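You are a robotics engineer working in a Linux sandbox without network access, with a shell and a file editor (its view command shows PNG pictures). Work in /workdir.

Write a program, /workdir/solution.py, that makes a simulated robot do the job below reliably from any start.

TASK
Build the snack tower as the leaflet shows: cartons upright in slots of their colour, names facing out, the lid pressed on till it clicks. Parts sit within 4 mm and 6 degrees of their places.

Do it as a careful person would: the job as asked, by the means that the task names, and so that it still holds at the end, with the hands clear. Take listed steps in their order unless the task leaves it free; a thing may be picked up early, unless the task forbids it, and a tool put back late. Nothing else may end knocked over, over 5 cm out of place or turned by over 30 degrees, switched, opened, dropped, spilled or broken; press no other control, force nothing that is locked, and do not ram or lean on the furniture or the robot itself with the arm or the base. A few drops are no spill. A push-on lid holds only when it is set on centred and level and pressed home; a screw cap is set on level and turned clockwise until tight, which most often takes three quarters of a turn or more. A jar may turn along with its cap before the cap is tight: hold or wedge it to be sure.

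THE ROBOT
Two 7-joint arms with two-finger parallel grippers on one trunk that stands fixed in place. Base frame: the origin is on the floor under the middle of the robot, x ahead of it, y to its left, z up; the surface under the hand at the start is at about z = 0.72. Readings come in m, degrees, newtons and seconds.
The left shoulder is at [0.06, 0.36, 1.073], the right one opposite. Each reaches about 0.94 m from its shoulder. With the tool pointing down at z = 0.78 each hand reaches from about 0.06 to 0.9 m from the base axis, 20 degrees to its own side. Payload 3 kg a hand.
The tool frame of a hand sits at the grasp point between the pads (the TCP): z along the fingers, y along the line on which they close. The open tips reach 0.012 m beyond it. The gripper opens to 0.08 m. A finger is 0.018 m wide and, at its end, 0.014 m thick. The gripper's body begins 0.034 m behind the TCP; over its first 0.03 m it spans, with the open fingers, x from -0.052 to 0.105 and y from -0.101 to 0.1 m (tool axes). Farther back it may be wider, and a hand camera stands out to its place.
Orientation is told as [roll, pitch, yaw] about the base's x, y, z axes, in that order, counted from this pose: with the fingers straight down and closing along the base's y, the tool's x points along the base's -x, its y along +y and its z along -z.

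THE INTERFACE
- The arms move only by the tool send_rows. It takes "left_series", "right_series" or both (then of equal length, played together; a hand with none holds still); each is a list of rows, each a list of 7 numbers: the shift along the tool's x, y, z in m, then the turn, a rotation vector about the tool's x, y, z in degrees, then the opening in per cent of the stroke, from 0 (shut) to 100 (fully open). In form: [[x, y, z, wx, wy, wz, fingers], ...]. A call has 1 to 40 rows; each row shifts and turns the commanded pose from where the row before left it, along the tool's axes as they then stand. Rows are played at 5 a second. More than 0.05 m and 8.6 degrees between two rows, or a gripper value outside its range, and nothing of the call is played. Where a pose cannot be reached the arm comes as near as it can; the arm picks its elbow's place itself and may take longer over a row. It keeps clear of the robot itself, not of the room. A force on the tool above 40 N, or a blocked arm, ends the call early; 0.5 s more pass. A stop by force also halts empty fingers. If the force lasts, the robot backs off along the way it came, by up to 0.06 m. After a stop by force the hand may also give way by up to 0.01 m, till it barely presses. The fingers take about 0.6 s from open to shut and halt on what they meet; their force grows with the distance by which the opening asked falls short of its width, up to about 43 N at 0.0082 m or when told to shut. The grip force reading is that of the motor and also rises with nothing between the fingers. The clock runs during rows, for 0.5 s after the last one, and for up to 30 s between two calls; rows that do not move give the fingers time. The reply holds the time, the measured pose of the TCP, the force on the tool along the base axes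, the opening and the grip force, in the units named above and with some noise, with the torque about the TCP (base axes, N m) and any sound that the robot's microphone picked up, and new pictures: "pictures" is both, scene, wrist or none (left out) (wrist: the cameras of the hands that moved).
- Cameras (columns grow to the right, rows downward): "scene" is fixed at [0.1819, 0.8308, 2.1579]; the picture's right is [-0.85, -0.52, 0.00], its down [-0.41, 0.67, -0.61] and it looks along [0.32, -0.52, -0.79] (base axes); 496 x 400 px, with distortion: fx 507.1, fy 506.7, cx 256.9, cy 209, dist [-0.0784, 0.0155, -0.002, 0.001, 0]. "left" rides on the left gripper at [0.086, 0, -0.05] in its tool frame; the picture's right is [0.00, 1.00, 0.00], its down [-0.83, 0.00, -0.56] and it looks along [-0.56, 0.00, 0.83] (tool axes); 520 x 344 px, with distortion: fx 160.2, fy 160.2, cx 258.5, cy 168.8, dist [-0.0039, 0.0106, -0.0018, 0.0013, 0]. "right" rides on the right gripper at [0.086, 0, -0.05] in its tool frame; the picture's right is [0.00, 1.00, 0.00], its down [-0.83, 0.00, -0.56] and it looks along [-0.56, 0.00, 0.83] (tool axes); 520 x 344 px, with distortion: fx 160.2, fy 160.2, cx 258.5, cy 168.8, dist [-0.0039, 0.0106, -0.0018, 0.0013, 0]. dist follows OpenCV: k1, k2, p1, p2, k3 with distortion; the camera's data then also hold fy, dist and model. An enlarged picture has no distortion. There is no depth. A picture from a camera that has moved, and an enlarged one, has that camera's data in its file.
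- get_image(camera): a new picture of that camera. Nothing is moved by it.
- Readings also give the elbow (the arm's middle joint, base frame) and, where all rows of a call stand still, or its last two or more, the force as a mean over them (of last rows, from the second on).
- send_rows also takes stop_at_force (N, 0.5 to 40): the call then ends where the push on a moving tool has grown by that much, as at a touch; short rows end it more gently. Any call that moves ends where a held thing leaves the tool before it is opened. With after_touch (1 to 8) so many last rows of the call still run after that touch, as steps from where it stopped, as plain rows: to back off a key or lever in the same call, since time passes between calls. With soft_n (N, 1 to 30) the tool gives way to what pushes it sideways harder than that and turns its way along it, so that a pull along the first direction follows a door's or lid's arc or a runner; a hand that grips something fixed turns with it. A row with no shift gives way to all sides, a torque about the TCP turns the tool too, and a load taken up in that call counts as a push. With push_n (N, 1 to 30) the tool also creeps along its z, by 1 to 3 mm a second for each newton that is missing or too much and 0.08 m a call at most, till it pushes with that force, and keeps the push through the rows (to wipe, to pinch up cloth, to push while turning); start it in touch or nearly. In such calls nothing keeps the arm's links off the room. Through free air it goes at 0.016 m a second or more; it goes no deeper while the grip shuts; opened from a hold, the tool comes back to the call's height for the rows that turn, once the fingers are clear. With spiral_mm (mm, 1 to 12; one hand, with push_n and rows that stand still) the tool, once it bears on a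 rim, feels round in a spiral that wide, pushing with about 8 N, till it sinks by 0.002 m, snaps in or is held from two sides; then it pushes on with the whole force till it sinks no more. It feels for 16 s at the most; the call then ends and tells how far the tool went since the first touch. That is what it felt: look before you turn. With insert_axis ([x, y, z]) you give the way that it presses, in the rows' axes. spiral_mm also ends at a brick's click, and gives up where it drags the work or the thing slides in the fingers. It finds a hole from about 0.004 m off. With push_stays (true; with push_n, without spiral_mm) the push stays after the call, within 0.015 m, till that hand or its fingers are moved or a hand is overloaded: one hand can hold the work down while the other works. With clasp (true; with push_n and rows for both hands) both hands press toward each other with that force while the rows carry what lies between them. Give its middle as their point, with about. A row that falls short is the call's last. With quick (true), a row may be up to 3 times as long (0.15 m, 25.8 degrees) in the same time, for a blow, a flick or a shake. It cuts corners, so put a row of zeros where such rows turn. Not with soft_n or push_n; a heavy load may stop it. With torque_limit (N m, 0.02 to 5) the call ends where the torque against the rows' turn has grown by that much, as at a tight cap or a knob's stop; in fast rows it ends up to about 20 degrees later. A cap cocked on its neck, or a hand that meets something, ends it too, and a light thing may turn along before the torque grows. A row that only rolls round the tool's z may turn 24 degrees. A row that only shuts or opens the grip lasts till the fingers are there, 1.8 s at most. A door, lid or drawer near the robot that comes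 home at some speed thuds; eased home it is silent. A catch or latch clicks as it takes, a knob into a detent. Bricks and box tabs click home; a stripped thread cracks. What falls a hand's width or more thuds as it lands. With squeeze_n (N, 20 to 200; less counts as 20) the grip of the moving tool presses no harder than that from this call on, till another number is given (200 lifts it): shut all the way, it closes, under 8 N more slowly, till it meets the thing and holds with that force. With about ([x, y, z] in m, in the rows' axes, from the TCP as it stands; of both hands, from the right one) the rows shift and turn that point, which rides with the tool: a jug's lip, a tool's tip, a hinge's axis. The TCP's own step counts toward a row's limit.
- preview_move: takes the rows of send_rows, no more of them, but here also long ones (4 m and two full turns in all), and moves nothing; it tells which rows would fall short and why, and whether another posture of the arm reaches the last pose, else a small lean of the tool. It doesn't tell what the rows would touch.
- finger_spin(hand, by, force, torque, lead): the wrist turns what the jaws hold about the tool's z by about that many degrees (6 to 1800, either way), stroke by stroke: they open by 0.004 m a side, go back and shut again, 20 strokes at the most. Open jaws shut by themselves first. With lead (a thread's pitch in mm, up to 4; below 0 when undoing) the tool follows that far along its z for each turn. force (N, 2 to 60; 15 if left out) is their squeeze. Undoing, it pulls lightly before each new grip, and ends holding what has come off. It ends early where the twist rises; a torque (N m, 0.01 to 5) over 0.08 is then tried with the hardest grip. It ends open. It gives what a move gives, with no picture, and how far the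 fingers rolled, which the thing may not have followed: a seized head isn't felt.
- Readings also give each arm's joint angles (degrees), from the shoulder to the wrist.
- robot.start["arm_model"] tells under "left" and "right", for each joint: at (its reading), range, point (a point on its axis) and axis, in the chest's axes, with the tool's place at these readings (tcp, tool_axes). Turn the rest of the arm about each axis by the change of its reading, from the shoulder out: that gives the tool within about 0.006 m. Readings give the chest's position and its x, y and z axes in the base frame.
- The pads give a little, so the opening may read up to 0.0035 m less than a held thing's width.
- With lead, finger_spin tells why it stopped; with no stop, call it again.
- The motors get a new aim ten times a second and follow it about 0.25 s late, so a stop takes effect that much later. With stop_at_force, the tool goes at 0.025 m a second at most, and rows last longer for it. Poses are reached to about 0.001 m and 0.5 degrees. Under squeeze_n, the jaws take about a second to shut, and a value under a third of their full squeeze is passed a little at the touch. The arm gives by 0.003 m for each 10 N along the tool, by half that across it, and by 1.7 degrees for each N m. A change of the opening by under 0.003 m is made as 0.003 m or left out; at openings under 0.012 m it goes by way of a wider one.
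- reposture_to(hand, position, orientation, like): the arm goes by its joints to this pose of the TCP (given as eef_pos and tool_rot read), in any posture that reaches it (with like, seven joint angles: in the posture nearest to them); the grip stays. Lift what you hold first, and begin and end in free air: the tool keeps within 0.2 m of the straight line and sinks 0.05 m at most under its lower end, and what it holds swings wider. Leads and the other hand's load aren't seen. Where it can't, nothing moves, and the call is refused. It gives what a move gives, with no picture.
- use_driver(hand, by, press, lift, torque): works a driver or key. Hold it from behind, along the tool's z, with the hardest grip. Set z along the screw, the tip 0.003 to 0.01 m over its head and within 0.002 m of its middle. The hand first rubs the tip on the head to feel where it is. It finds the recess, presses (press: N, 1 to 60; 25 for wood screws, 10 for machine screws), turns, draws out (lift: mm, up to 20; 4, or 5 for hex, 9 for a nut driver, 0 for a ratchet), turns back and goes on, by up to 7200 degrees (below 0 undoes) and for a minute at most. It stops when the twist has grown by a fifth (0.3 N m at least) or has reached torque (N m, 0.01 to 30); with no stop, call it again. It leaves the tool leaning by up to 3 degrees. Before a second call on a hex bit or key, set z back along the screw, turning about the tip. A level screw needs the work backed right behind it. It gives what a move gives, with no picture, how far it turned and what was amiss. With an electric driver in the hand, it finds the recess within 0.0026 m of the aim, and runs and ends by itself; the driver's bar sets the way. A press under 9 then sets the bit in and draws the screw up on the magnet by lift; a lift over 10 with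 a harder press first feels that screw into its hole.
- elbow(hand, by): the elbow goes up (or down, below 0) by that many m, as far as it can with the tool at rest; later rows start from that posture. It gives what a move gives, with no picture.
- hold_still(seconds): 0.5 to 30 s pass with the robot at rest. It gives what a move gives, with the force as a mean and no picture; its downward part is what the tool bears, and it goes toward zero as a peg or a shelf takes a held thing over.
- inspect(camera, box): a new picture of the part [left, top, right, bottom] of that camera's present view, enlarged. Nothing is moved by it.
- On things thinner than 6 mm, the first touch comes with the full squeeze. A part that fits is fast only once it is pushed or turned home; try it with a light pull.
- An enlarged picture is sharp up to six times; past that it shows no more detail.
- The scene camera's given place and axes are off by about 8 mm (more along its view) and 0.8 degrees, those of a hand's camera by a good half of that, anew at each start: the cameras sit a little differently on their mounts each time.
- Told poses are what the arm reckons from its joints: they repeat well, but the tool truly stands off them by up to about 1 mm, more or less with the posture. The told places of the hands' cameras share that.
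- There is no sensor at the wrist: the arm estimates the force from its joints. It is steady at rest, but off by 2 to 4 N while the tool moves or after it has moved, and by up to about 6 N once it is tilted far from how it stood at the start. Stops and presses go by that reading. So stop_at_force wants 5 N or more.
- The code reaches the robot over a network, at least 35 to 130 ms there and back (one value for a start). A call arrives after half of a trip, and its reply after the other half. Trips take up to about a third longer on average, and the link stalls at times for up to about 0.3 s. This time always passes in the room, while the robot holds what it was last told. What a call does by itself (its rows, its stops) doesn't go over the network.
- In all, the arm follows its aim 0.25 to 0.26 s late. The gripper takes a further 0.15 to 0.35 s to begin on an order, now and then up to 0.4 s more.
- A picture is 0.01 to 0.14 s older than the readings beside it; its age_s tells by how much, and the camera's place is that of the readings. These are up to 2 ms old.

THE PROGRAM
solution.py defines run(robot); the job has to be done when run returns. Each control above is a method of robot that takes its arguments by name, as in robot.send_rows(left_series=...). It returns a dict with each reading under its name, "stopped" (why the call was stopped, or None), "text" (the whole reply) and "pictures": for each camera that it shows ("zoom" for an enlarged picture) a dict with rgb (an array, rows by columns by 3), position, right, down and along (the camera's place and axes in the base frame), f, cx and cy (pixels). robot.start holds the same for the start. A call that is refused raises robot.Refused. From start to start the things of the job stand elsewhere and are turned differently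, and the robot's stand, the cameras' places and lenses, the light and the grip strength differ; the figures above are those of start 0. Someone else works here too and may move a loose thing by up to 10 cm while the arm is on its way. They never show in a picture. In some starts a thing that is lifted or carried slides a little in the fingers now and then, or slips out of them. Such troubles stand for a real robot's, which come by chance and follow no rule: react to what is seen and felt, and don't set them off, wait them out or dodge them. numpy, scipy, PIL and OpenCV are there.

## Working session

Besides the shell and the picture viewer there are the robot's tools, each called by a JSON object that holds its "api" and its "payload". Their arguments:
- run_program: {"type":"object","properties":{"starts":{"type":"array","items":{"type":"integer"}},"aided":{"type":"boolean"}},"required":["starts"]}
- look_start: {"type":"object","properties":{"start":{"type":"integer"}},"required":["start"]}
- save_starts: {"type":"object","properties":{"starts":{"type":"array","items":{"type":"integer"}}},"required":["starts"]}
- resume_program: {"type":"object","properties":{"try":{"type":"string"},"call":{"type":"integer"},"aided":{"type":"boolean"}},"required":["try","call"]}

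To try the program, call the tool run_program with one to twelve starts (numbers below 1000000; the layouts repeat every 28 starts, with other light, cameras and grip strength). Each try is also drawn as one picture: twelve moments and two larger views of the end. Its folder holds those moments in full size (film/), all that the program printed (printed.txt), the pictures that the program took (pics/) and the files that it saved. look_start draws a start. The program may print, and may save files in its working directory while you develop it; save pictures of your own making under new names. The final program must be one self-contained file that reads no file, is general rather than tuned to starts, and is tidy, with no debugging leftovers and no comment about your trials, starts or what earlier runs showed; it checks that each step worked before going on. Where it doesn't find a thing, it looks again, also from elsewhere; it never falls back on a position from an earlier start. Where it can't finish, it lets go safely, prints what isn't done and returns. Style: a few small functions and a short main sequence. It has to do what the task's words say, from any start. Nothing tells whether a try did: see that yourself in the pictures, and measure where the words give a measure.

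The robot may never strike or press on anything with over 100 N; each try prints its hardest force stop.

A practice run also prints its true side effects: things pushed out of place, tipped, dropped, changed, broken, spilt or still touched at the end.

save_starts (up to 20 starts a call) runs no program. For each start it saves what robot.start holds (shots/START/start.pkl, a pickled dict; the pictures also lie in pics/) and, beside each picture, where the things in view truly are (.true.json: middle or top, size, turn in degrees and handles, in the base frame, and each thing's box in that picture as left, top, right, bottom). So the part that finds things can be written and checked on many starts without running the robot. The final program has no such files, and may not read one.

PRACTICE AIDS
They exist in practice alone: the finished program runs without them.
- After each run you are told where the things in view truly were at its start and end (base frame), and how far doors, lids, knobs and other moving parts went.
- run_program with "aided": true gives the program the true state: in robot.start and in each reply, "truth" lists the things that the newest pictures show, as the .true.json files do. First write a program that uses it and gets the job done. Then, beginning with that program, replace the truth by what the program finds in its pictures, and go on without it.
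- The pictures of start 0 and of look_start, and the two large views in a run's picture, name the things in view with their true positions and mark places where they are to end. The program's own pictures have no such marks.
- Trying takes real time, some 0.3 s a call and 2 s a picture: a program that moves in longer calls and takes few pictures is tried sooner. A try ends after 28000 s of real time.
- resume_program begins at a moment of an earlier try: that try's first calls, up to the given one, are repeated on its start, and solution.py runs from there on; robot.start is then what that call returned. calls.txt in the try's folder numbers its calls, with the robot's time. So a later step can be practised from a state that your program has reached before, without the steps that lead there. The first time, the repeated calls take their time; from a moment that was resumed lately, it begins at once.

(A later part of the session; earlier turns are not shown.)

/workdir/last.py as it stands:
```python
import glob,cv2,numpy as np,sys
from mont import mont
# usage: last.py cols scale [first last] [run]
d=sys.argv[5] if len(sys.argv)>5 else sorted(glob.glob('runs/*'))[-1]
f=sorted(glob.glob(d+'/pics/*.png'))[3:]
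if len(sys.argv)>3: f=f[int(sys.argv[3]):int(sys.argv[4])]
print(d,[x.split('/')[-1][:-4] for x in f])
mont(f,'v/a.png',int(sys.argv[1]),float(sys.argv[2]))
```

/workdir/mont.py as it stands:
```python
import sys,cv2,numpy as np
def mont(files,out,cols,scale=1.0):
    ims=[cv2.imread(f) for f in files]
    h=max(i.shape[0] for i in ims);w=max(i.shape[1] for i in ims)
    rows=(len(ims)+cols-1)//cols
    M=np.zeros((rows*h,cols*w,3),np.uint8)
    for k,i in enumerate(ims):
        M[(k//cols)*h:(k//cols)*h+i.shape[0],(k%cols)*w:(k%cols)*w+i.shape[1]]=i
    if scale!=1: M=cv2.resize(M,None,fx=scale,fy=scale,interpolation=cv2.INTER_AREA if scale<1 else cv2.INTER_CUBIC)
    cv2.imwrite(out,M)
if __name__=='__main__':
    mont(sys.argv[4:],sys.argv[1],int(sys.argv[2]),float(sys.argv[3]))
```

View /workdir/o.png

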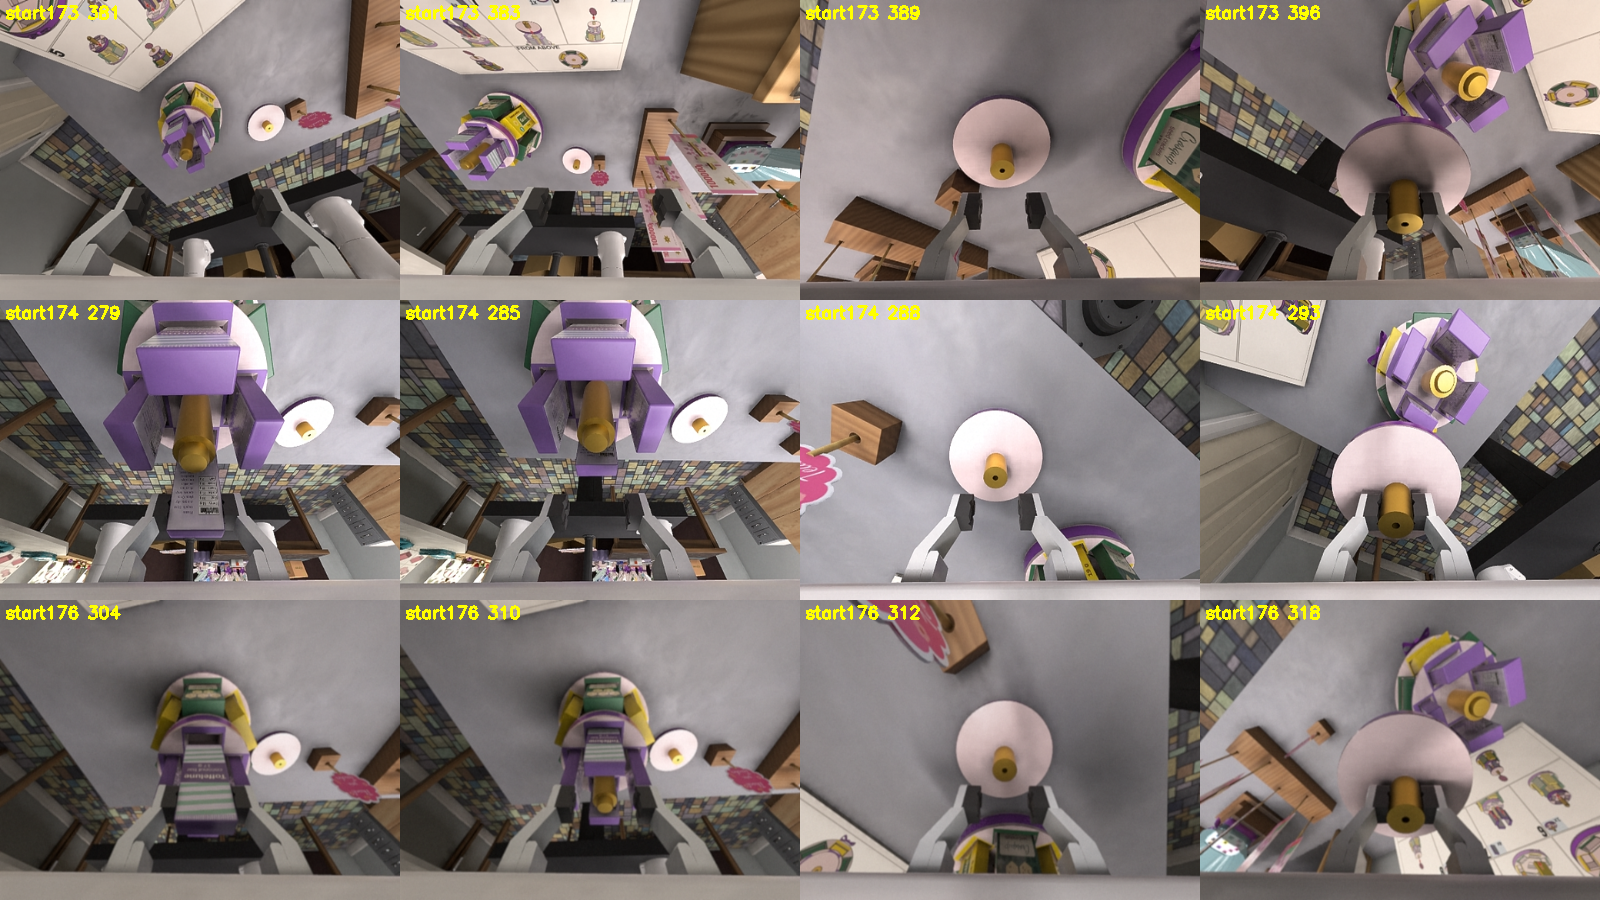

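{"api": "run_program", "payload": {"starts": [177,178,179,180,181,182,183,184,185,186,187,188]}}

```text
start 177: the program ran to its end; ended at 707 s after 354 calls; force stops 0; side effects: none; picture: runs/058_start177/film.png
truly, at the start (base frame, m): large round tier middle [0.796, 0.03, 0.731], turned -90.0 degrees; yellow wafer carton middle [0.529, 0.101, 0.764], turned 72.0 degrees; green cracker carton middle [0.596, 0.173, 0.764], turned 112.0 degrees; yellow wafer carton middle [0.613, -0.036, 0.764], turned 168.0 degrees; green cracker carton middle [0.716, 0.242, 0.764], turned 154.0 degrees; yellow wafer carton middle [0.854, 0.182, 0.764], turned 132.0 degrees; green cracker carton middle [0.78, 0.307, 0.764], turned -165.0 degrees; gold square column middle [0.658, 0.037, 0.771], turned 4.0 degrees; small round tier middle [0.824, -0.242, 0.762], turned -8.0 degrees; purple sweet carton middle [0.585, 0.069, 0.755], turned 69.0 degrees; purple sweet carton middle [0.585, -0.234, 0.755], turned -30.0 degrees; purple sweet carton middle [0.546, -0.074, 0.755], turned 94.0 degrees; purple sweet carton middle [0.634, -0.319, 0.755], turned 118.0 degrees; pink thank-you topper middle [0.676, -0.245, 0.78], turned -90.0 degrees; round lid with gold knob middle [0.661, -0.13, 0.738], turned -83.0 degrees; banknote on a skewer middle [0.652, -0.4, 0.849], turned -90.0 degrees
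truly, at the end (base frame, m): large round tier middle [0.723, 0.031, 0.731], turned -90.0 degrees; yellow wafer carton middle [0.764, -0.026, 0.77], turned 30.0 degrees; green cracker carton middle [0.699, -0.026, 0.77], turned -30.0 degrees; yellow wafer carton middle [0.667, 0.031, 0.77], turned -90.0 degrees; green cracker carton middle [0.699, 0.087, 0.77], turned -150.0 degrees; yellow wafer carton middle [0.765, 0.087, 0.77], turned 151.0 degrees; green cracker carton middle [0.797, 0.031, 0.77], turned 90.0 degrees; gold square column middle [0.732, 0.031, 0.777], turned -91.0 degrees; small round tier middle [0.732, 0.031, 0.858], turned 178.0 degrees; purple sweet carton middle [0.693, 0.032, 0.857], turned -92.0 degrees; purple sweet carton middle [0.732, -0.008, 0.857], turned -2.0 degrees; purple sweet carton middle [0.771, 0.03, 0.857], turned 88.0 degrees; purple sweet carton middle [0.734, 0.07, 0.857], turned 179.0 degrees; pink thank-you topper middle [0.732, 0.032, 0.96], turned -93.0 degrees; round lid with gold knob middle [0.732, 0.031, 0.912], turned 4.0 degrees; banknote on a skewer middle [0.592, -0.445, 0.849], turned -90.0 degrees
Looking again: stopped in row 4 (right hand): the held thing left the tool; the commanded pose is now the measured one
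The tower is built.

start 178: the program ran to its end; ended at 885 s after 441 calls; force stops 0; side effects: none; picture: runs/058_start178/film.png
truly, at the start (base frame, m): large round tier middle [0.752, -0.079, 0.731], turned -9.0 degrees; yellow wafer carton middle [0.587, 0.007, 0.764], turned 144.0 degrees; green cracker carton middle [0.722, 0.179, 0.764], turned -90.0 degrees; yellow wafer carton middle [0.791, 0.112, 0.764], turned -163.0 degrees; green cracker carton middle [0.516, -0.212, 0.764], turned -112.0 degrees; yellow wafer carton middle [0.58, 0.139, 0.764], turned -52.0 degrees; green cracker carton middle [0.529, -0.124, 0.764], turned 140.0 degrees; gold square column middle [0.52, -0.018, 0.771], turned 146.0 degrees; small round tier middle [0.773, -0.368, 0.762], turned -16.0 degrees; purple sweet carton middle [0.603, -0.145, 0.755], turned -1.0 degrees; purple sweet carton middle [0.598, -0.087, 0.755], turned 157.0 degrees; purple sweet carton middle [0.507, -0.292, 0.755], turned -131.0 degrees; purple sweet carton middle [0.533, -0.395, 0.755], turned -10.0 degrees; pink thank-you topper middle [0.626, -0.395, 0.78], turned -90.0 degrees; round lid with gold knob middle [0.622, -0.263, 0.738], turned -89.0 degrees; banknote on a skewer middle [0.602, -0.55, 0.849], turned -90.0 degrees
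truly, at the end (base frame, m): large round tier middle [0.752, -0.079, 0.731], turned -9.0 degrees; yellow wafer carton middle [0.744, -0.134, 0.77], turned -9.0 degrees; green cracker carton middle [0.765, -0.007, 0.77], turned 170.0 degrees; yellow wafer carton middle [0.704, -0.03, 0.77], turned -129.0 degrees; green cracker carton middle [0.692, -0.094, 0.77], turned -70.0 degrees; yellow wafer carton middle [0.815, -0.049, 0.77], turned 111.0 degrees; green cracker carton middle [0.803, -0.112, 0.77], turned 51.0 degrees; gold square column middle [0.754, -0.071, 0.777], turned 171.0 degrees; small round tier middle [0.754, -0.071, 0.858], turned -99.0 degrees; purple sweet carton middle [0.716, -0.065, 0.857], turned -99.0 degrees; purple sweet carton middle [0.793, -0.077, 0.857], turned 81.0 degrees; purple sweet carton middle [0.748, -0.11, 0.857], turned -9.0 degrees; pink thank-you topper middle [0.754, -0.071, 0.96], turned -9.0 degrees; round lid with gold knob middle [0.754, -0.071, 0.912], turned -9.0 degrees; banknote on a skewer middle [0.542, -0.595, 0.849], turned -90.0 degrees; banknote on a skewer middle [0.602, -0.55, 0.849], turned -90.0 degrees
Looking again: the yellow did not go in
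Looking again: stopped in row 26 (right hand): the held thing left the tool; the commanded pose is now the measured one
Looking again: the green is not where it was
The tower is built.

start 179: the program ran to its end; ended at 611 s after 318 calls; force stops 0; side effects: none; picture: runs/058_start179/film.png
truly, at the start (base frame, m): large round tier middle [0.746, 0.03, 0.731], turned -90.0 degrees; yellow wafer carton middle [0.753, -0.155, 0.764], turned 77.0 degrees; green cracker carton middle [0.586, 0.187, 0.764], turned 48.0 degrees; yellow wafer carton middle [0.533, -0.036, 0.764], turned 156.0 degrees; green cracker carton middle [0.787, 0.171, 0.764], turned 100.0 degrees; yellow wafer carton middle [0.702, 0.172, 0.764], turned 123.0 degrees; green cracker carton middle [0.659, 0.273, 0.764], turned -109.0 degrees; gold square column middle [0.8, 0.281, 0.771], turned -95.0 degrees; small round tier middle [0.736, -0.265, 0.762], turned -176.0 degrees; purple sweet carton middle [0.568, -0.277, 0.755], turned -53.0 degrees; purple sweet carton middle [0.547, 0.025, 0.755], turned 126.0 degrees; purple sweet carton middle [0.604, -0.038, 0.755], turned 81.0 degrees; purple sweet carton middle [0.577, 0.083, 0.755], turned 168.0 degrees; pink thank-you topper middle [0.626, -0.245, 0.78], turned -90.0 degrees; round lid with gold knob middle [0.649, -0.128, 0.738], turned -89.0 degrees; banknote on a skewer middle [0.602, -0.4, 0.849], turned -90.0 degrees
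truly, at the end (base frame, m): large round tier middle [0.717, 0.03, 0.731], turned -89.0 degrees; yellow wafer carton middle [0.661, 0.029, 0.77], turned -89.0 degrees; green cracker carton middle [0.792, 0.031, 0.77], turned 91.0 degrees; yellow wafer carton middle [0.758, -0.026, 0.77], turned 30.0 degrees; green cracker carton middle [0.693, 0.085, 0.77], turned -149.0 degrees; yellow wafer carton middle [0.758, 0.087, 0.77], turned 151.0 degrees; green cracker carton middle [0.694, -0.026, 0.77], turned -29.0 degrees; gold square column middle [0.726, 0.03, 0.777], turned 90.0 degrees; small round tier middle [0.726, 0.03, 0.858], turned 90.0 degrees; purple sweet carton middle [0.687, 0.031, 0.857], turned -90.0 degrees; purple sweet carton middle [0.726, 0.07, 0.857], turned 180.0 degrees; purple sweet carton middle [0.725, -0.008, 0.857], turned 0.0 degrees; purple sweet carton middle [0.765, 0.031, 0.857], turned 90.0 degrees; pink thank-you topper middle [0.725, 0.03, 0.96], turned -91.0 degrees; round lid with gold knob middle [0.726, 0.03, 0.912], turned 45.0 degrees; banknote on a skewer middle [0.542, -0.445, 0.849], turned -90.0 degrees
The tower is built.

start 180: the program ran to its end; ended at 581 s after 301 calls; force stops 0; side effects: none; picture: runs/058_start180/film.png
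truly, at the start (base frame, m): large round tier middle [0.732, 0.009, 0.731], turned -84.0 degrees; yellow wafer carton middle [0.514, 0.012, 0.764], turned 71.0 degrees; green cracker carton middle [0.56, 0.01, 0.764], turned 91.0 degrees; yellow wafer carton middle [0.494, -0.166, 0.764], turned 175.0 degrees; green cracker carton middle [0.78, 0.216, 0.764], turned 78.0 degrees; yellow wafer carton middle [0.549, 0.121, 0.764], turned 159.0 degrees; green cracker carton middle [0.663, 0.181, 0.764], turned 172.0 degrees; gold square column middle [0.763, 0.15, 0.771], turned -9.0 degrees; small round tier middle [0.782, -0.328, 0.762], turned 102.0 degrees; purple sweet carton middle [0.524, -0.079, 0.755], turned 52.0 degrees; purple sweet carton middle [0.584, 0.213, 0.755], turned -81.0 degrees; purple sweet carton middle [0.785, -0.212, 0.755], turned 39.0 degrees; purple sweet carton middle [0.522, -0.234, 0.755], turned -160.0 degrees; pink thank-you topper middle [0.626, -0.295, 0.78], turned -90.0 degrees; round lid with gold knob middle [0.62, -0.168, 0.738], turned -83.0 degrees; banknote on a skewer middle [0.602, -0.45, 0.849], turned -90.0 degrees
truly, at the end (base frame, m): large round tier middle [0.732, 0.009, 0.731], turned -84.0 degrees; yellow wafer carton middle [0.767, 0.07, 0.77], turned 156.0 degrees; green cracker carton middle [0.713, -0.05, 0.77], turned -24.0 degrees; yellow wafer carton middle [0.676, 0.003, 0.77], turned -85.0 degrees; green cracker carton middle [0.805, 0.017, 0.77], turned 96.0 degrees; yellow wafer carton middle [0.778, -0.043, 0.77], turned 35.0 degrees; green cracker carton middle [0.702, 0.062, 0.77], turned -144.0 degrees; gold square column middle [0.741, 0.01, 0.777], turned -174.0 degrees; small round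 tier middle [0.741, 0.01, 0.858], turned -174.0 degrees; purple sweet carton middle [0.703, 0.006, 0.857], turned -84.0 degrees; purple sweet carton middle [0.78, 0.014, 0.857], turned 96.0 degrees; purple sweet carton middle [0.745, -0.028, 0.857], turned 6.0 degrees; purple sweet carton middle [0.737, 0.049, 0.857], turned -174.0 degrees; pink thank-you topper middle [0.742, 0.01, 0.96], turned -84.0 degrees; round lid with gold knob middle [0.741, 0.01, 0.912], turned 13.0 degrees; banknote on a skewer middle [0.542, -0.495, 0.849], turned -90.0 degrees
The tower is built.

start 181: the program ran to its end; ended at 608 s after 315 calls; force stops 0; side effects: none; picture: runs/058_start181/film.png
truly, at the start (base frame, m): large round tier middle [0.737, -0.011, 0.731], turned -89.0 degrees; yellow wafer carton middle [0.728, 0.243, 0.764], turned -16.0 degrees; green cracker carton middle [0.514, -0.036, 0.764], turned 140.0 degrees; yellow wafer carton middle [0.513, 0.167, 0.764], turned -37.0 degrees; green cracker carton middle [0.856, 0.143, 0.764], turned -13.0 degrees; yellow wafer carton middle [0.679, 0.113, 0.764], turned -178.0 degrees; green cracker carton middle [0.587, 0.176, 0.764], turned 105.0 degrees; gold square column middle [0.734, 0.177, 0.771], turned 158.0 degrees; small round tier middle [0.804, -0.326, 0.762], turned -89.0 degrees; purple sweet carton middle [0.652, -0.176, 0.755], turned 172.0 degrees; purple sweet carton middle [0.588, 0.018, 0.755], turned 174.0 degrees; purple sweet carton middle [0.658, -0.253, 0.755], turned 89.0 degrees; purple sweet carton middle [0.712, -0.244, 0.755], turned 100.0 degrees; pink thank-you topper middle [0.626, -0.295, 0.78], turned -90.0 degrees; round lid with gold knob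 middle [0.556, -0.141, 0.738], turned -93.0 degrees; banknote on a skewer middle [0.602, -0.45, 0.849], turned -90.0 degrees
truly, at the end (base frame, m): large round tier middle [0.721, -0.03, 0.731], turned -89.0 degrees; yellow wafer carton middle [0.665, -0.031, 0.77], turned -89.0 degrees; green cracker carton middle [0.795, -0.029, 0.77], turned 91.0 degrees; yellow wafer carton middle [0.763, -0.086, 0.77], turned 31.0 degrees; green cracker carton middle [0.697, 0.026, 0.77], turned -149.0 degrees; yellow wafer carton middle [0.762, 0.027, 0.77], turned 151.0 degrees; green cracker carton middle [0.698, -0.087, 0.77], turned -29.0 degrees; gold square column middle [0.73, -0.03, 0.777], turned 0.0 degrees; small round tier middle [0.731, -0.03, 0.858], turned -180.0 degrees; purple sweet carton middle [0.73, 0.009, 0.857], turned -180.0 degrees; purple sweet carton middle [0.731, -0.069, 0.857], turned 0.0 degrees; purple sweet carton middle [0.692, -0.029, 0.857], turned -90.0 degrees; purple sweet carton middle [0.77, -0.029, 0.857], turned 90.0 degrees; pink thank-you topper middle [0.731, -0.031, 0.96], turned -90.0 degrees; round lid with gold knob middle [0.731, -0.03, 0.912], turned 174.0 degrees; banknote on a skewer middle [0.542, -0.495, 0.849], turned -90.0 degrees
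The tower is built.

start 182: the program ran to its end; ended at 720 s after 353 calls; force stops 0; side effects: none; picture: runs/058_start182/film.png
truly, at the start (base frame, m): large round tier middle [0.754, -0.105, 0.731], turned -91.0 degrees; yellow wafer carton middle [0.605, -0.158, 0.764], turned -82.0 degrees; green cracker carton middle [0.567, 0.109, 0.764], turned -106.0 degrees; yellow wafer carton middle [0.574, -0.019, 0.764], turned 42.0 degrees; green cracker carton middle [0.545, -0.111, 0.764], turned 78.0 degrees; yellow wafer carton middle [0.884, 0.071, 0.764], turned 32.0 degrees; green cracker carton middle [0.615, 0.165, 0.764], turned -6.0 degrees; gold square column middle [0.786, 0.088, 0.771], turned 121.0 degrees; small round tier middle [0.793, -0.385, 0.762], turned 105.0 degrees; purple sweet carton middle [0.522, -0.251, 0.755], turned -22.0 degrees; purple sweet carton middle [0.674, -0.386, 0.755], turned 93.0 degrees; purple sweet carton middle [0.545, -0.182, 0.755], turned 176.0 degrees; purple sweet carton middle [0.575, -0.439, 0.755], turned 54.0 degrees; pink thank-you topper middle [0.626, -0.395, 0.78], turned -90.0 degrees; round lid with gold knob middle [0.625, -0.27, 0.738], turned -90.0 degrees; banknote on a skewer middle [0.602, -0.55, 0.849], turned -90.0 degrees
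truly, at the end (base frame, m): large round tier middle [0.754, -0.105, 0.731], turned -91.0 degrees; yellow wafer carton middle [0.698, -0.104, 0.77], turned -91.0 degrees; green cracker carton middle [0.729, -0.162, 0.77], turned -31.0 degrees; yellow wafer carton middle [0.797, -0.051, 0.77], turned 149.0 degrees; green cracker carton middle [0.731, -0.048, 0.77], turned -151.0 degrees; yellow wafer carton middle [0.795, -0.162, 0.77], turned 29.0 degrees; green cracker carton middle [0.828, -0.107, 0.77], turned 88.0 degrees; gold square column middle [0.763, -0.106, 0.777], turned 88.0 degrees; small round tier middle [0.763, -0.106, 0.858], turned -2.0 degrees; purple sweet carton middle [0.761, -0.145, 0.857], turned -2.0 degrees; purple sweet carton middle [0.764, -0.067, 0.857], turned 178.0 degrees; purple sweet carton middle [0.724, -0.104, 0.857], turned -92.0 degrees; pink thank-you topper middle [0.762, -0.105, 0.96], turned -90.0 degrees; round lid with gold knob middle [0.763, -0.106, 0.912], turned -144.0 degrees; banknote on a skewer middle [0.542, -0.595, 0.849], turned -90.0 degrees; banknote on a skewer middle [0.602, -0.55, 0.849], turned -90.0 degrees
Looking again: the small tier is not where it was
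The tower is built.

start 183: the program ran to its end; ended at 567 s after 311 calls; force stops 0; side effects: none; picture: runs/058_start183/film.png
truly, at the start (base frame, m): large round tier middle [0.796, -0.07, 0.731], turned -90.0 degrees; yellow wafer carton middle [0.541, -0.209, 0.764], turned -162.0 degrees; green cracker carton middle [0.65, -0.046, 0.764], turned -142.0 degrees; yellow wafer carton middle [0.775, 0.111, 0.764], turned -94.0 degrees; green cracker carton middle [0.613, 0.055, 0.764], turned 105.0 degrees; yellow wafer carton middle [0.679, 0.063, 0.764], turned -100.0 degrees; green cracker carton middle [0.599, 0.137, 0.764], turned 97.0 degrees; gold square column middle [0.568, -0.095, 0.771], turned -158.0 degrees; small round tier middle [0.834, -0.32, 0.762], turned 6.0 degrees; purple sweet carton middle [0.606, -0.393, 0.755], turned 133.0 degrees; purple sweet carton middle [0.766, -0.214, 0.755], turned -151.0 degrees; purple sweet carton middle [0.568, -0.016, 0.755], turned -105.0 degrees; purple sweet carton middle [0.727, -0.391, 0.755], turned -141.0 degrees; pink thank-you topper middle [0.676, -0.345, 0.78], turned -90.0 degrees; round lid with gold knob middle [0.642, -0.226, 0.738], turned -86.0 degrees; banknote on a skewer middle [0.652, -0.5, 0.849], turned -90.0 degrees
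truly, at the end (base frame, m): large round tier middle [0.755, -0.097, 0.731], turned -35.0 degrees; yellow wafer carton middle [0.722, -0.143, 0.77], turned -35.0 degrees; green cracker carton middle [0.696, -0.084, 0.77], turned -95.0 degrees; yellow wafer carton middle [0.733, -0.03, 0.77], turned -155.0 degrees; green cracker carton middle [0.798, -0.037, 0.77], turned 145.0 degrees; yellow wafer carton middle [0.825, -0.096, 0.77], turned 84.0 degrees; green cracker carton middle [0.787, -0.149, 0.77], turned 26.0 degrees; gold square column middle [0.76, -0.09, 0.777], turned -125.0 degrees; small round tier middle [0.759, -0.089, 0.858], turned -35.0 degrees; purple sweet carton middle [0.728, -0.067, 0.857], turned -125.0 degrees; purple sweet carton middle [0.791, -0.112, 0.857], turned 55.0 degrees; purple sweet carton middle [0.737, -0.121, 0.857], turned -35.0 degrees; purple sweet carton middle [0.782, -0.057, 0.857], turned 145.0 degrees; pink thank-you topper middle [0.759, -0.089, 0.96], turned -36.0 degrees; round lid with gold knob middle [0.759, -0.089, 0.912], turned -33.0 degrees; banknote on a skewer middle [0.592, -0.545, 0.849], turned -90.0 degrees
The tower is built.

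start 184: the program ran to its end; ended at 877 s after 422 calls; force stops 0; side effects: none; picture: runs/058_start184/film.png
truly, at the start (base frame, m): large round tier middle [0.696, 0.03, 0.731], turned -90.0 degrees; yellow wafer carton middle [0.546, 0.006, 0.764], turned 138.0 degrees; green cracker carton middle [0.761, 0.229, 0.764], turned -161.0 degrees; yellow wafer carton middle [0.546, 0.104, 0.764], turned -113.0 degrees; green cracker carton middle [0.511, 0.255, 0.764], turned -91.0 degrees; yellow wafer carton middle [0.678, 0.298, 0.764], turned 40.0 degrees; green cracker carton middle [0.47, 0.173, 0.764], turned 123.0 degrees; gold square column middle [0.564, 0.182, 0.771], turned 173.0 degrees; small round tier middle [0.734, -0.257, 0.762], turned 89.0 degrees; purple sweet carton middle [0.532, -0.225, 0.755], turned -148.0 degrees; purple sweet carton middle [0.693, 0.199, 0.755], turned 10.0 degrees; purple sweet carton middle [0.537, -0.304, 0.755], turned 64.0 degrees; purple sweet carton middle [0.47, -0.016, 0.755], turned 35.0 degrees; pink thank-you topper middle [0.576, -0.245, 0.78], turned -90.0 degrees; round lid with gold knob middle [0.584, -0.122, 0.738], turned -91.0 degrees; banknote on a skewer middle [0.672, -0.4, 0.849], turned -90.0 degrees
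truly, at the end (base frame, m): large round tier middle [0.696, 0.03, 0.731], turned -90.0 degrees; yellow wafer carton middle [0.737, -0.026, 0.77], turned 30.0 degrees; green cracker carton middle [0.769, 0.031, 0.77], turned 90.0 degrees; yellow wafer carton middle [0.64, 0.031, 0.77], turned -89.0 degrees; green cracker carton middle [0.672, 0.087, 0.77], turned -150.0 degrees; yellow wafer carton middle [0.737, 0.086, 0.77], turned 150.0 degrees; green cracker carton middle [0.672, -0.026, 0.77], turned -30.0 degrees; gold square column middle [0.705, 0.03, 0.777], turned -180.0 degrees; small round tier middle [0.705, 0.03, 0.858], turned -1.0 degrees; purple sweet carton middle [0.706, 0.069, 0.857], turned 179.0 degrees; purple sweet carton middle [0.666, 0.03, 0.857], turned -91.0 degrees; purple sweet carton middle [0.744, 0.029, 0.857], turned 89.0 degrees; purple sweet carton middle [0.704, -0.009, 0.857], turned -1.0 degrees; pink thank-you topper middle [0.705, 0.029, 0.96], turned -91.0 degrees; round lid with gold knob middle [0.705, 0.03, 0.912], turned 176.0 degrees; banknote on a skewer middle [0.492, -0.445, 0.849], turned -90.0 degrees
Looking again: the column is not where it was
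Looking again: stopped in row 5 (left hand): the held thing left the tool; the commanded pose is now the measured one
Looking again: the lid is not where it was
The tower is built.

start 185: the program ran to its end; ended at 573 s after 297 calls; force stops 0; side effects: none; picture: runs/058_start185/film.png
truly, at the start (base frame, m): large round tier middle [0.73, -0.118, 0.731], turned -91.0 degrees; yellow wafer carton middle [0.545, -0.159, 0.764], turned -11.0 degrees; green cracker carton middle [0.506, 0.149, 0.764], turned -103.0 degrees; yellow wafer carton middle [0.858, 0.08, 0.764], turned 64.0 degrees; green cracker carton middle [0.55, 0.051, 0.764], turned -147.0 degrees; yellow wafer carton middle [0.757, 0.056, 0.764], turned 161.0 degrees; green cracker carton middle [0.637, 0.159, 0.764], turned -34.0 degrees; gold square column middle [0.618, 0.068, 0.771], turned -23.0 degrees; small round tier middle [0.782, -0.393, 0.762], turned -179.0 degrees; purple sweet carton middle [0.632, 0.001, 0.755], turned 168.0 degrees; purple sweet carton middle [0.518, -0.083, 0.755], turned -22.0 degrees; purple sweet carton middle [0.8, -0.286, 0.755], turned -107.0 degrees; purple sweet carton middle [0.581, -0.451, 0.755], turned 159.0 degrees; pink thank-you topper middle [0.626, -0.395, 0.78], turned -90.0 degrees; round lid with gold knob middle [0.644, -0.282, 0.738], turned -97.0 degrees; banknote on a skewer middle [0.602, -0.55, 0.849], turned -90.0 degrees
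truly, at the end (base frame, m): large round tier middle [0.73, -0.118, 0.731], turned -91.0 degrees; yellow wafer carton middle [0.769, -0.174, 0.77], turned 29.0 degrees; green cracker carton middle [0.706, -0.061, 0.77], turned -151.0 degrees; yellow wafer carton middle [0.772, -0.062, 0.77], turned 149.0 degrees; green cracker carton middle [0.705, -0.174, 0.77], turned -31.0 degrees; yellow wafer carton middle [0.674, -0.116, 0.77], turned -91.0 degrees; green cracker carton middle [0.803, -0.118, 0.77], turned 89.0 degrees; gold square column middle [0.738, -0.118, 0.777], turned 180.0 degrees; small round tier middle [0.738, -0.118, 0.858], turned 89.0 degrees; purple sweet carton middle [0.777, -0.119, 0.857], turned 89.0 degrees; purple sweet carton middle [0.699, -0.117, 0.857], turned -91.0 degrees; purple sweet carton middle [0.738, -0.157, 0.857], turned -1.0 degrees; pink thank-you topper middle [0.739, -0.117, 0.96], turned -91.0 degrees; round lid with gold knob middle [0.738, -0.118, 0.912], turned 172.0 degrees; banknote on a skewer middle [0.542, -0.595, 0.849], turned -90.0 degrees; banknote on a skewer middle [0.602, -0.55, 0.849], turned -90.0 degrees
The tower is built.

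start 186: the program ran to its end; ended at 726 s after 374 calls; force stops 0; side effects: none; picture: runs/058_start186/film.png
truly, at the start (base frame, m): large round tier middle [0.796, 0.03, 0.731], turned -90.0 degrees; yellow wafer carton middle [0.789, 0.246, 0.764], turned 109.0 degrees; green cracker carton middle [0.634, 0.003, 0.764], turned -94.0 degrees; yellow wafer carton middle [0.698, 0.19, 0.764], turned 34.0 degrees; green cracker carton middle [0.603, 0.251, 0.764], turned 178.0 degrees; yellow wafer carton middle [0.637, 0.092, 0.764], turned -78.0 degrees; green cracker carton middle [0.575, 0.181, 0.764], turned -6.0 degrees; gold square column middle [0.71, 0.277, 0.771], turned -57.0 degrees; small round tier middle [0.767, -0.259, 0.762], turned 97.0 degrees; purple sweet carton middle [0.583, 0.124, 0.755], turned 95.0 degrees; purple sweet carton middle [0.579, -0.227, 0.755], turned -101.0 degrees; purple sweet carton middle [0.875, -0.106, 0.755], turned 158.0 degrees; purple sweet carton middle [0.776, -0.111, 0.755], turned 99.0 degrees; pink thank-you topper middle [0.676, -0.245, 0.78], turned -90.0 degrees; round lid with gold knob middle [0.616, -0.108, 0.738], turned -91.0 degrees; banknote on a skewer middle [0.652, -0.4, 0.849], turned -90.0 degrees
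truly, at the end (base frame, m): large round tier middle [0.739, 0.007, 0.731], turned -55.0 degrees; yellow wafer carton middle [0.74, 0.076, 0.77], turned -175.0 degrees; green cracker carton middle [0.688, 0.039, 0.77], turned -115.0 degrees; yellow wafer carton middle [0.693, -0.025, 0.77], turned -55.0 degrees; green cracker carton middle [0.752, -0.053, 0.77], turned 5.0 degrees; yellow wafer carton middle [0.805, -0.016, 0.77], turned 65.0 degrees; green cracker carton middle [0.8, 0.049, 0.77], turned 125.0 degrees; gold square column middle [0.746, 0.012, 0.777], turned -146.0 degrees; small round tier middle [0.746, 0.012, 0.858], turned 33.0 degrees; purple sweet carton middle [0.713, -0.009, 0.857], turned -57.0 degrees; purple sweet carton middle [0.779, 0.034, 0.857], turned 123.0 degrees; purple sweet carton middle [0.768, -0.021, 0.857], turned 33.0 degrees; purple sweet carton middle [0.724, 0.044, 0.857], turned -147.0 degrees; pink thank-you topper middle [0.745, 0.012, 0.96], turned -57.0 degrees; round lid with gold knob middle [0.746, 0.012, 0.912], turned -150.0 degrees; banknote on a skewer middle [0.592, -0.445, 0.849], turned -90.0 degrees
Looking again: the small tier is not where it was
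The tower is built.

start 187: the program ran to its end; ended at 592 s after 262 calls; force stops 0; side effects: st sweet3 on the floor; picture: runs/058_start187/film.png
truly, at the start (base frame, m): large round tier middle [0.751, -0.134, 0.731], turned -93.0 degrees; yellow wafer carton middle [0.654, 0.044, 0.764], turned 77.0 degrees; green cracker carton middle [0.634, 0.132, 0.764], turned -36.0 degrees; yellow wafer carton middle [0.728, 0.179, 0.764], turned 150.0 degrees; green cracker carton middle [0.561, 0.084, 0.764], turned -5.0 degrees; yellow wafer carton middle [0.742, 0.107, 0.764], turned 146.0 degrees; green cracker carton middle [0.702, 0.016, 0.764], turned 82.0 degrees; gold square column middle [0.839, 0.029, 0.771], turned -88.0 degrees; small round tier middle [0.773, -0.428, 0.762], turned 175.0 degrees; purple sweet carton middle [0.537, -0.138, 0.755], turned -170.0 degrees; purple sweet carton middle [0.665, -0.411, 0.755], turned 105.0 degrees; purple sweet carton middle [0.507, -0.392, 0.755], turned -66.0 degrees; purple sweet carton middle [0.582, -0.474, 0.755], turned -25.0 degrees; pink thank-you topper middle [0.626, -0.395, 0.78], turned -90.0 degrees; round lid with gold knob middle [0.55, -0.267, 0.738], turned 162.0 degrees; banknote on a skewer middle [0.602, -0.55, 0.849], turned -90.0 degrees
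truly, at the end (base frame, m): large round tier middle [0.751, -0.134, 0.731], turned -93.0 degrees; yellow wafer carton middle [0.789, -0.192, 0.77], turned 28.0 degrees; green cracker carton middle [0.724, -0.189, 0.77], turned -33.0 degrees; yellow wafer carton middle [0.694, -0.131, 0.77], turned -93.0 degrees; green cracker carton middle [0.729, -0.076, 0.77], turned -153.0 degrees; yellow wafer carton middle [0.795, -0.08, 0.77], turned 148.0 degrees; green cracker carton middle [0.824, -0.137, 0.77], turned 88.0 degrees; gold square column middle [0.759, -0.134, 0.777], turned -3.0 degrees; small round tier middle [0.759, -0.134, 0.858], turned 86.0 degrees; purple sweet carton middle [0.537, -0.138, 0.755], turned -170.0 degrees; purple sweet carton middle [0.762, -0.096, 0.857], turned 176.0 degrees; purple sweet carton middle [0.137, -0.292, 0.019], turned -111.0 degrees; purple sweet carton middle [0.582, -0.474, 0.755], turned -25.0 degrees; pink thank-you topper middle [0.626, -0.395, 0.78], turned -90.0 degrees; round lid with gold knob middle [0.55, -0.267, 0.738], turned 162.0 degrees; banknote on a skewer middle [0.542, -0.595, 0.849], turned -90.0 degrees
Looking again: stopped in row 4 (right hand): the held thing left the tool; the commanded pose is now the measured one
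Stopped: not found: purple
Not in place: purple, lid, topper

start 188: the program ran to its end; ended at 550 s after 286 calls; force stops 0; side effects: none; picture: runs/058_start188/film.png
truly, at the start (base frame, m): large round tier middle [0.696, -0.07, 0.731], turned -90.0 degrees; yellow wafer carton middle [0.545, 0.079, 0.764], turned 174.0 degrees; green cracker carton middle [0.452, 0.077, 0.764], turned 85.0 degrees; yellow wafer carton middle [0.717, 0.107, 0.764], turned -20.0 degrees; green cracker carton middle [0.513, -0.025, 0.764], turned -74.0 degrees; yellow wafer carton middle [0.593, 0.159, 0.764], turned 160.0 degrees; green cracker carton middle [0.438, 0.17, 0.764], turned -80.0 degrees; gold square column middle [0.505, 0.193, 0.771], turned -139.0 degrees; small round tier middle [0.698, -0.368, 0.762], turned -81.0 degrees; purple sweet carton middle [0.526, -0.315, 0.755], turned -165.0 degrees; purple sweet carton middle [0.463, -0.372, 0.755], turned -73.0 degrees; purple sweet carton middle [0.543, -0.085, 0.755], turned 30.0 degrees; purple sweet carton middle [0.531, -0.379, 0.755], turned -108.0 degrees; pink thank-you topper middle [0.576, -0.345, 0.78], turned -90.0 degrees; round lid with gold knob middle [0.547, -0.233, 0.738], turned -90.0 degrees; banknote on a skewer middle [0.552, -0.5, 0.849], turned -90.0 degrees
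truly, at the end (base frame, m): large round tier middle [0.696, -0.07, 0.731], turned -90.0 degrees; yellow wafer carton middle [0.738, -0.126, 0.77], turned 29.0 degrees; green cracker carton middle [0.769, -0.07, 0.77], turned 90.0 degrees; yellow wafer carton middle [0.64, -0.07, 0.77], turned -90.0 degrees; green cracker carton middle [0.673, -0.014, 0.77], turned -150.0 degrees; yellow wafer carton middle [0.737, -0.014, 0.77], turned 151.0 degrees; green cracker carton middle [0.672, -0.126, 0.77], turned -31.0 degrees; gold square column middle [0.705, -0.07, 0.777], turned 90.0 degrees; small round tier middle [0.705, -0.07, 0.858], turned -180.0 degrees; purple sweet carton middle [0.706, -0.031, 0.857], turned -180.0 degrees; purple sweet carton middle [0.666, -0.07, 0.857], turned -90.0 degrees; purple sweet carton middle [0.745, -0.07, 0.857], turned 90.0 degrees; purple sweet carton middle [0.706, -0.109, 0.857], turned 0.0 degrees; pink thank-you topper middle [0.706, -0.072, 0.96], turned -92.0 degrees; round lid with gold knob middle [0.705, -0.07, 0.912], turned 178.0 degrees; banknote on a skewer middle [0.492, -0.545, 0.849], turned -90.0 degrees
The tower is built.
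```

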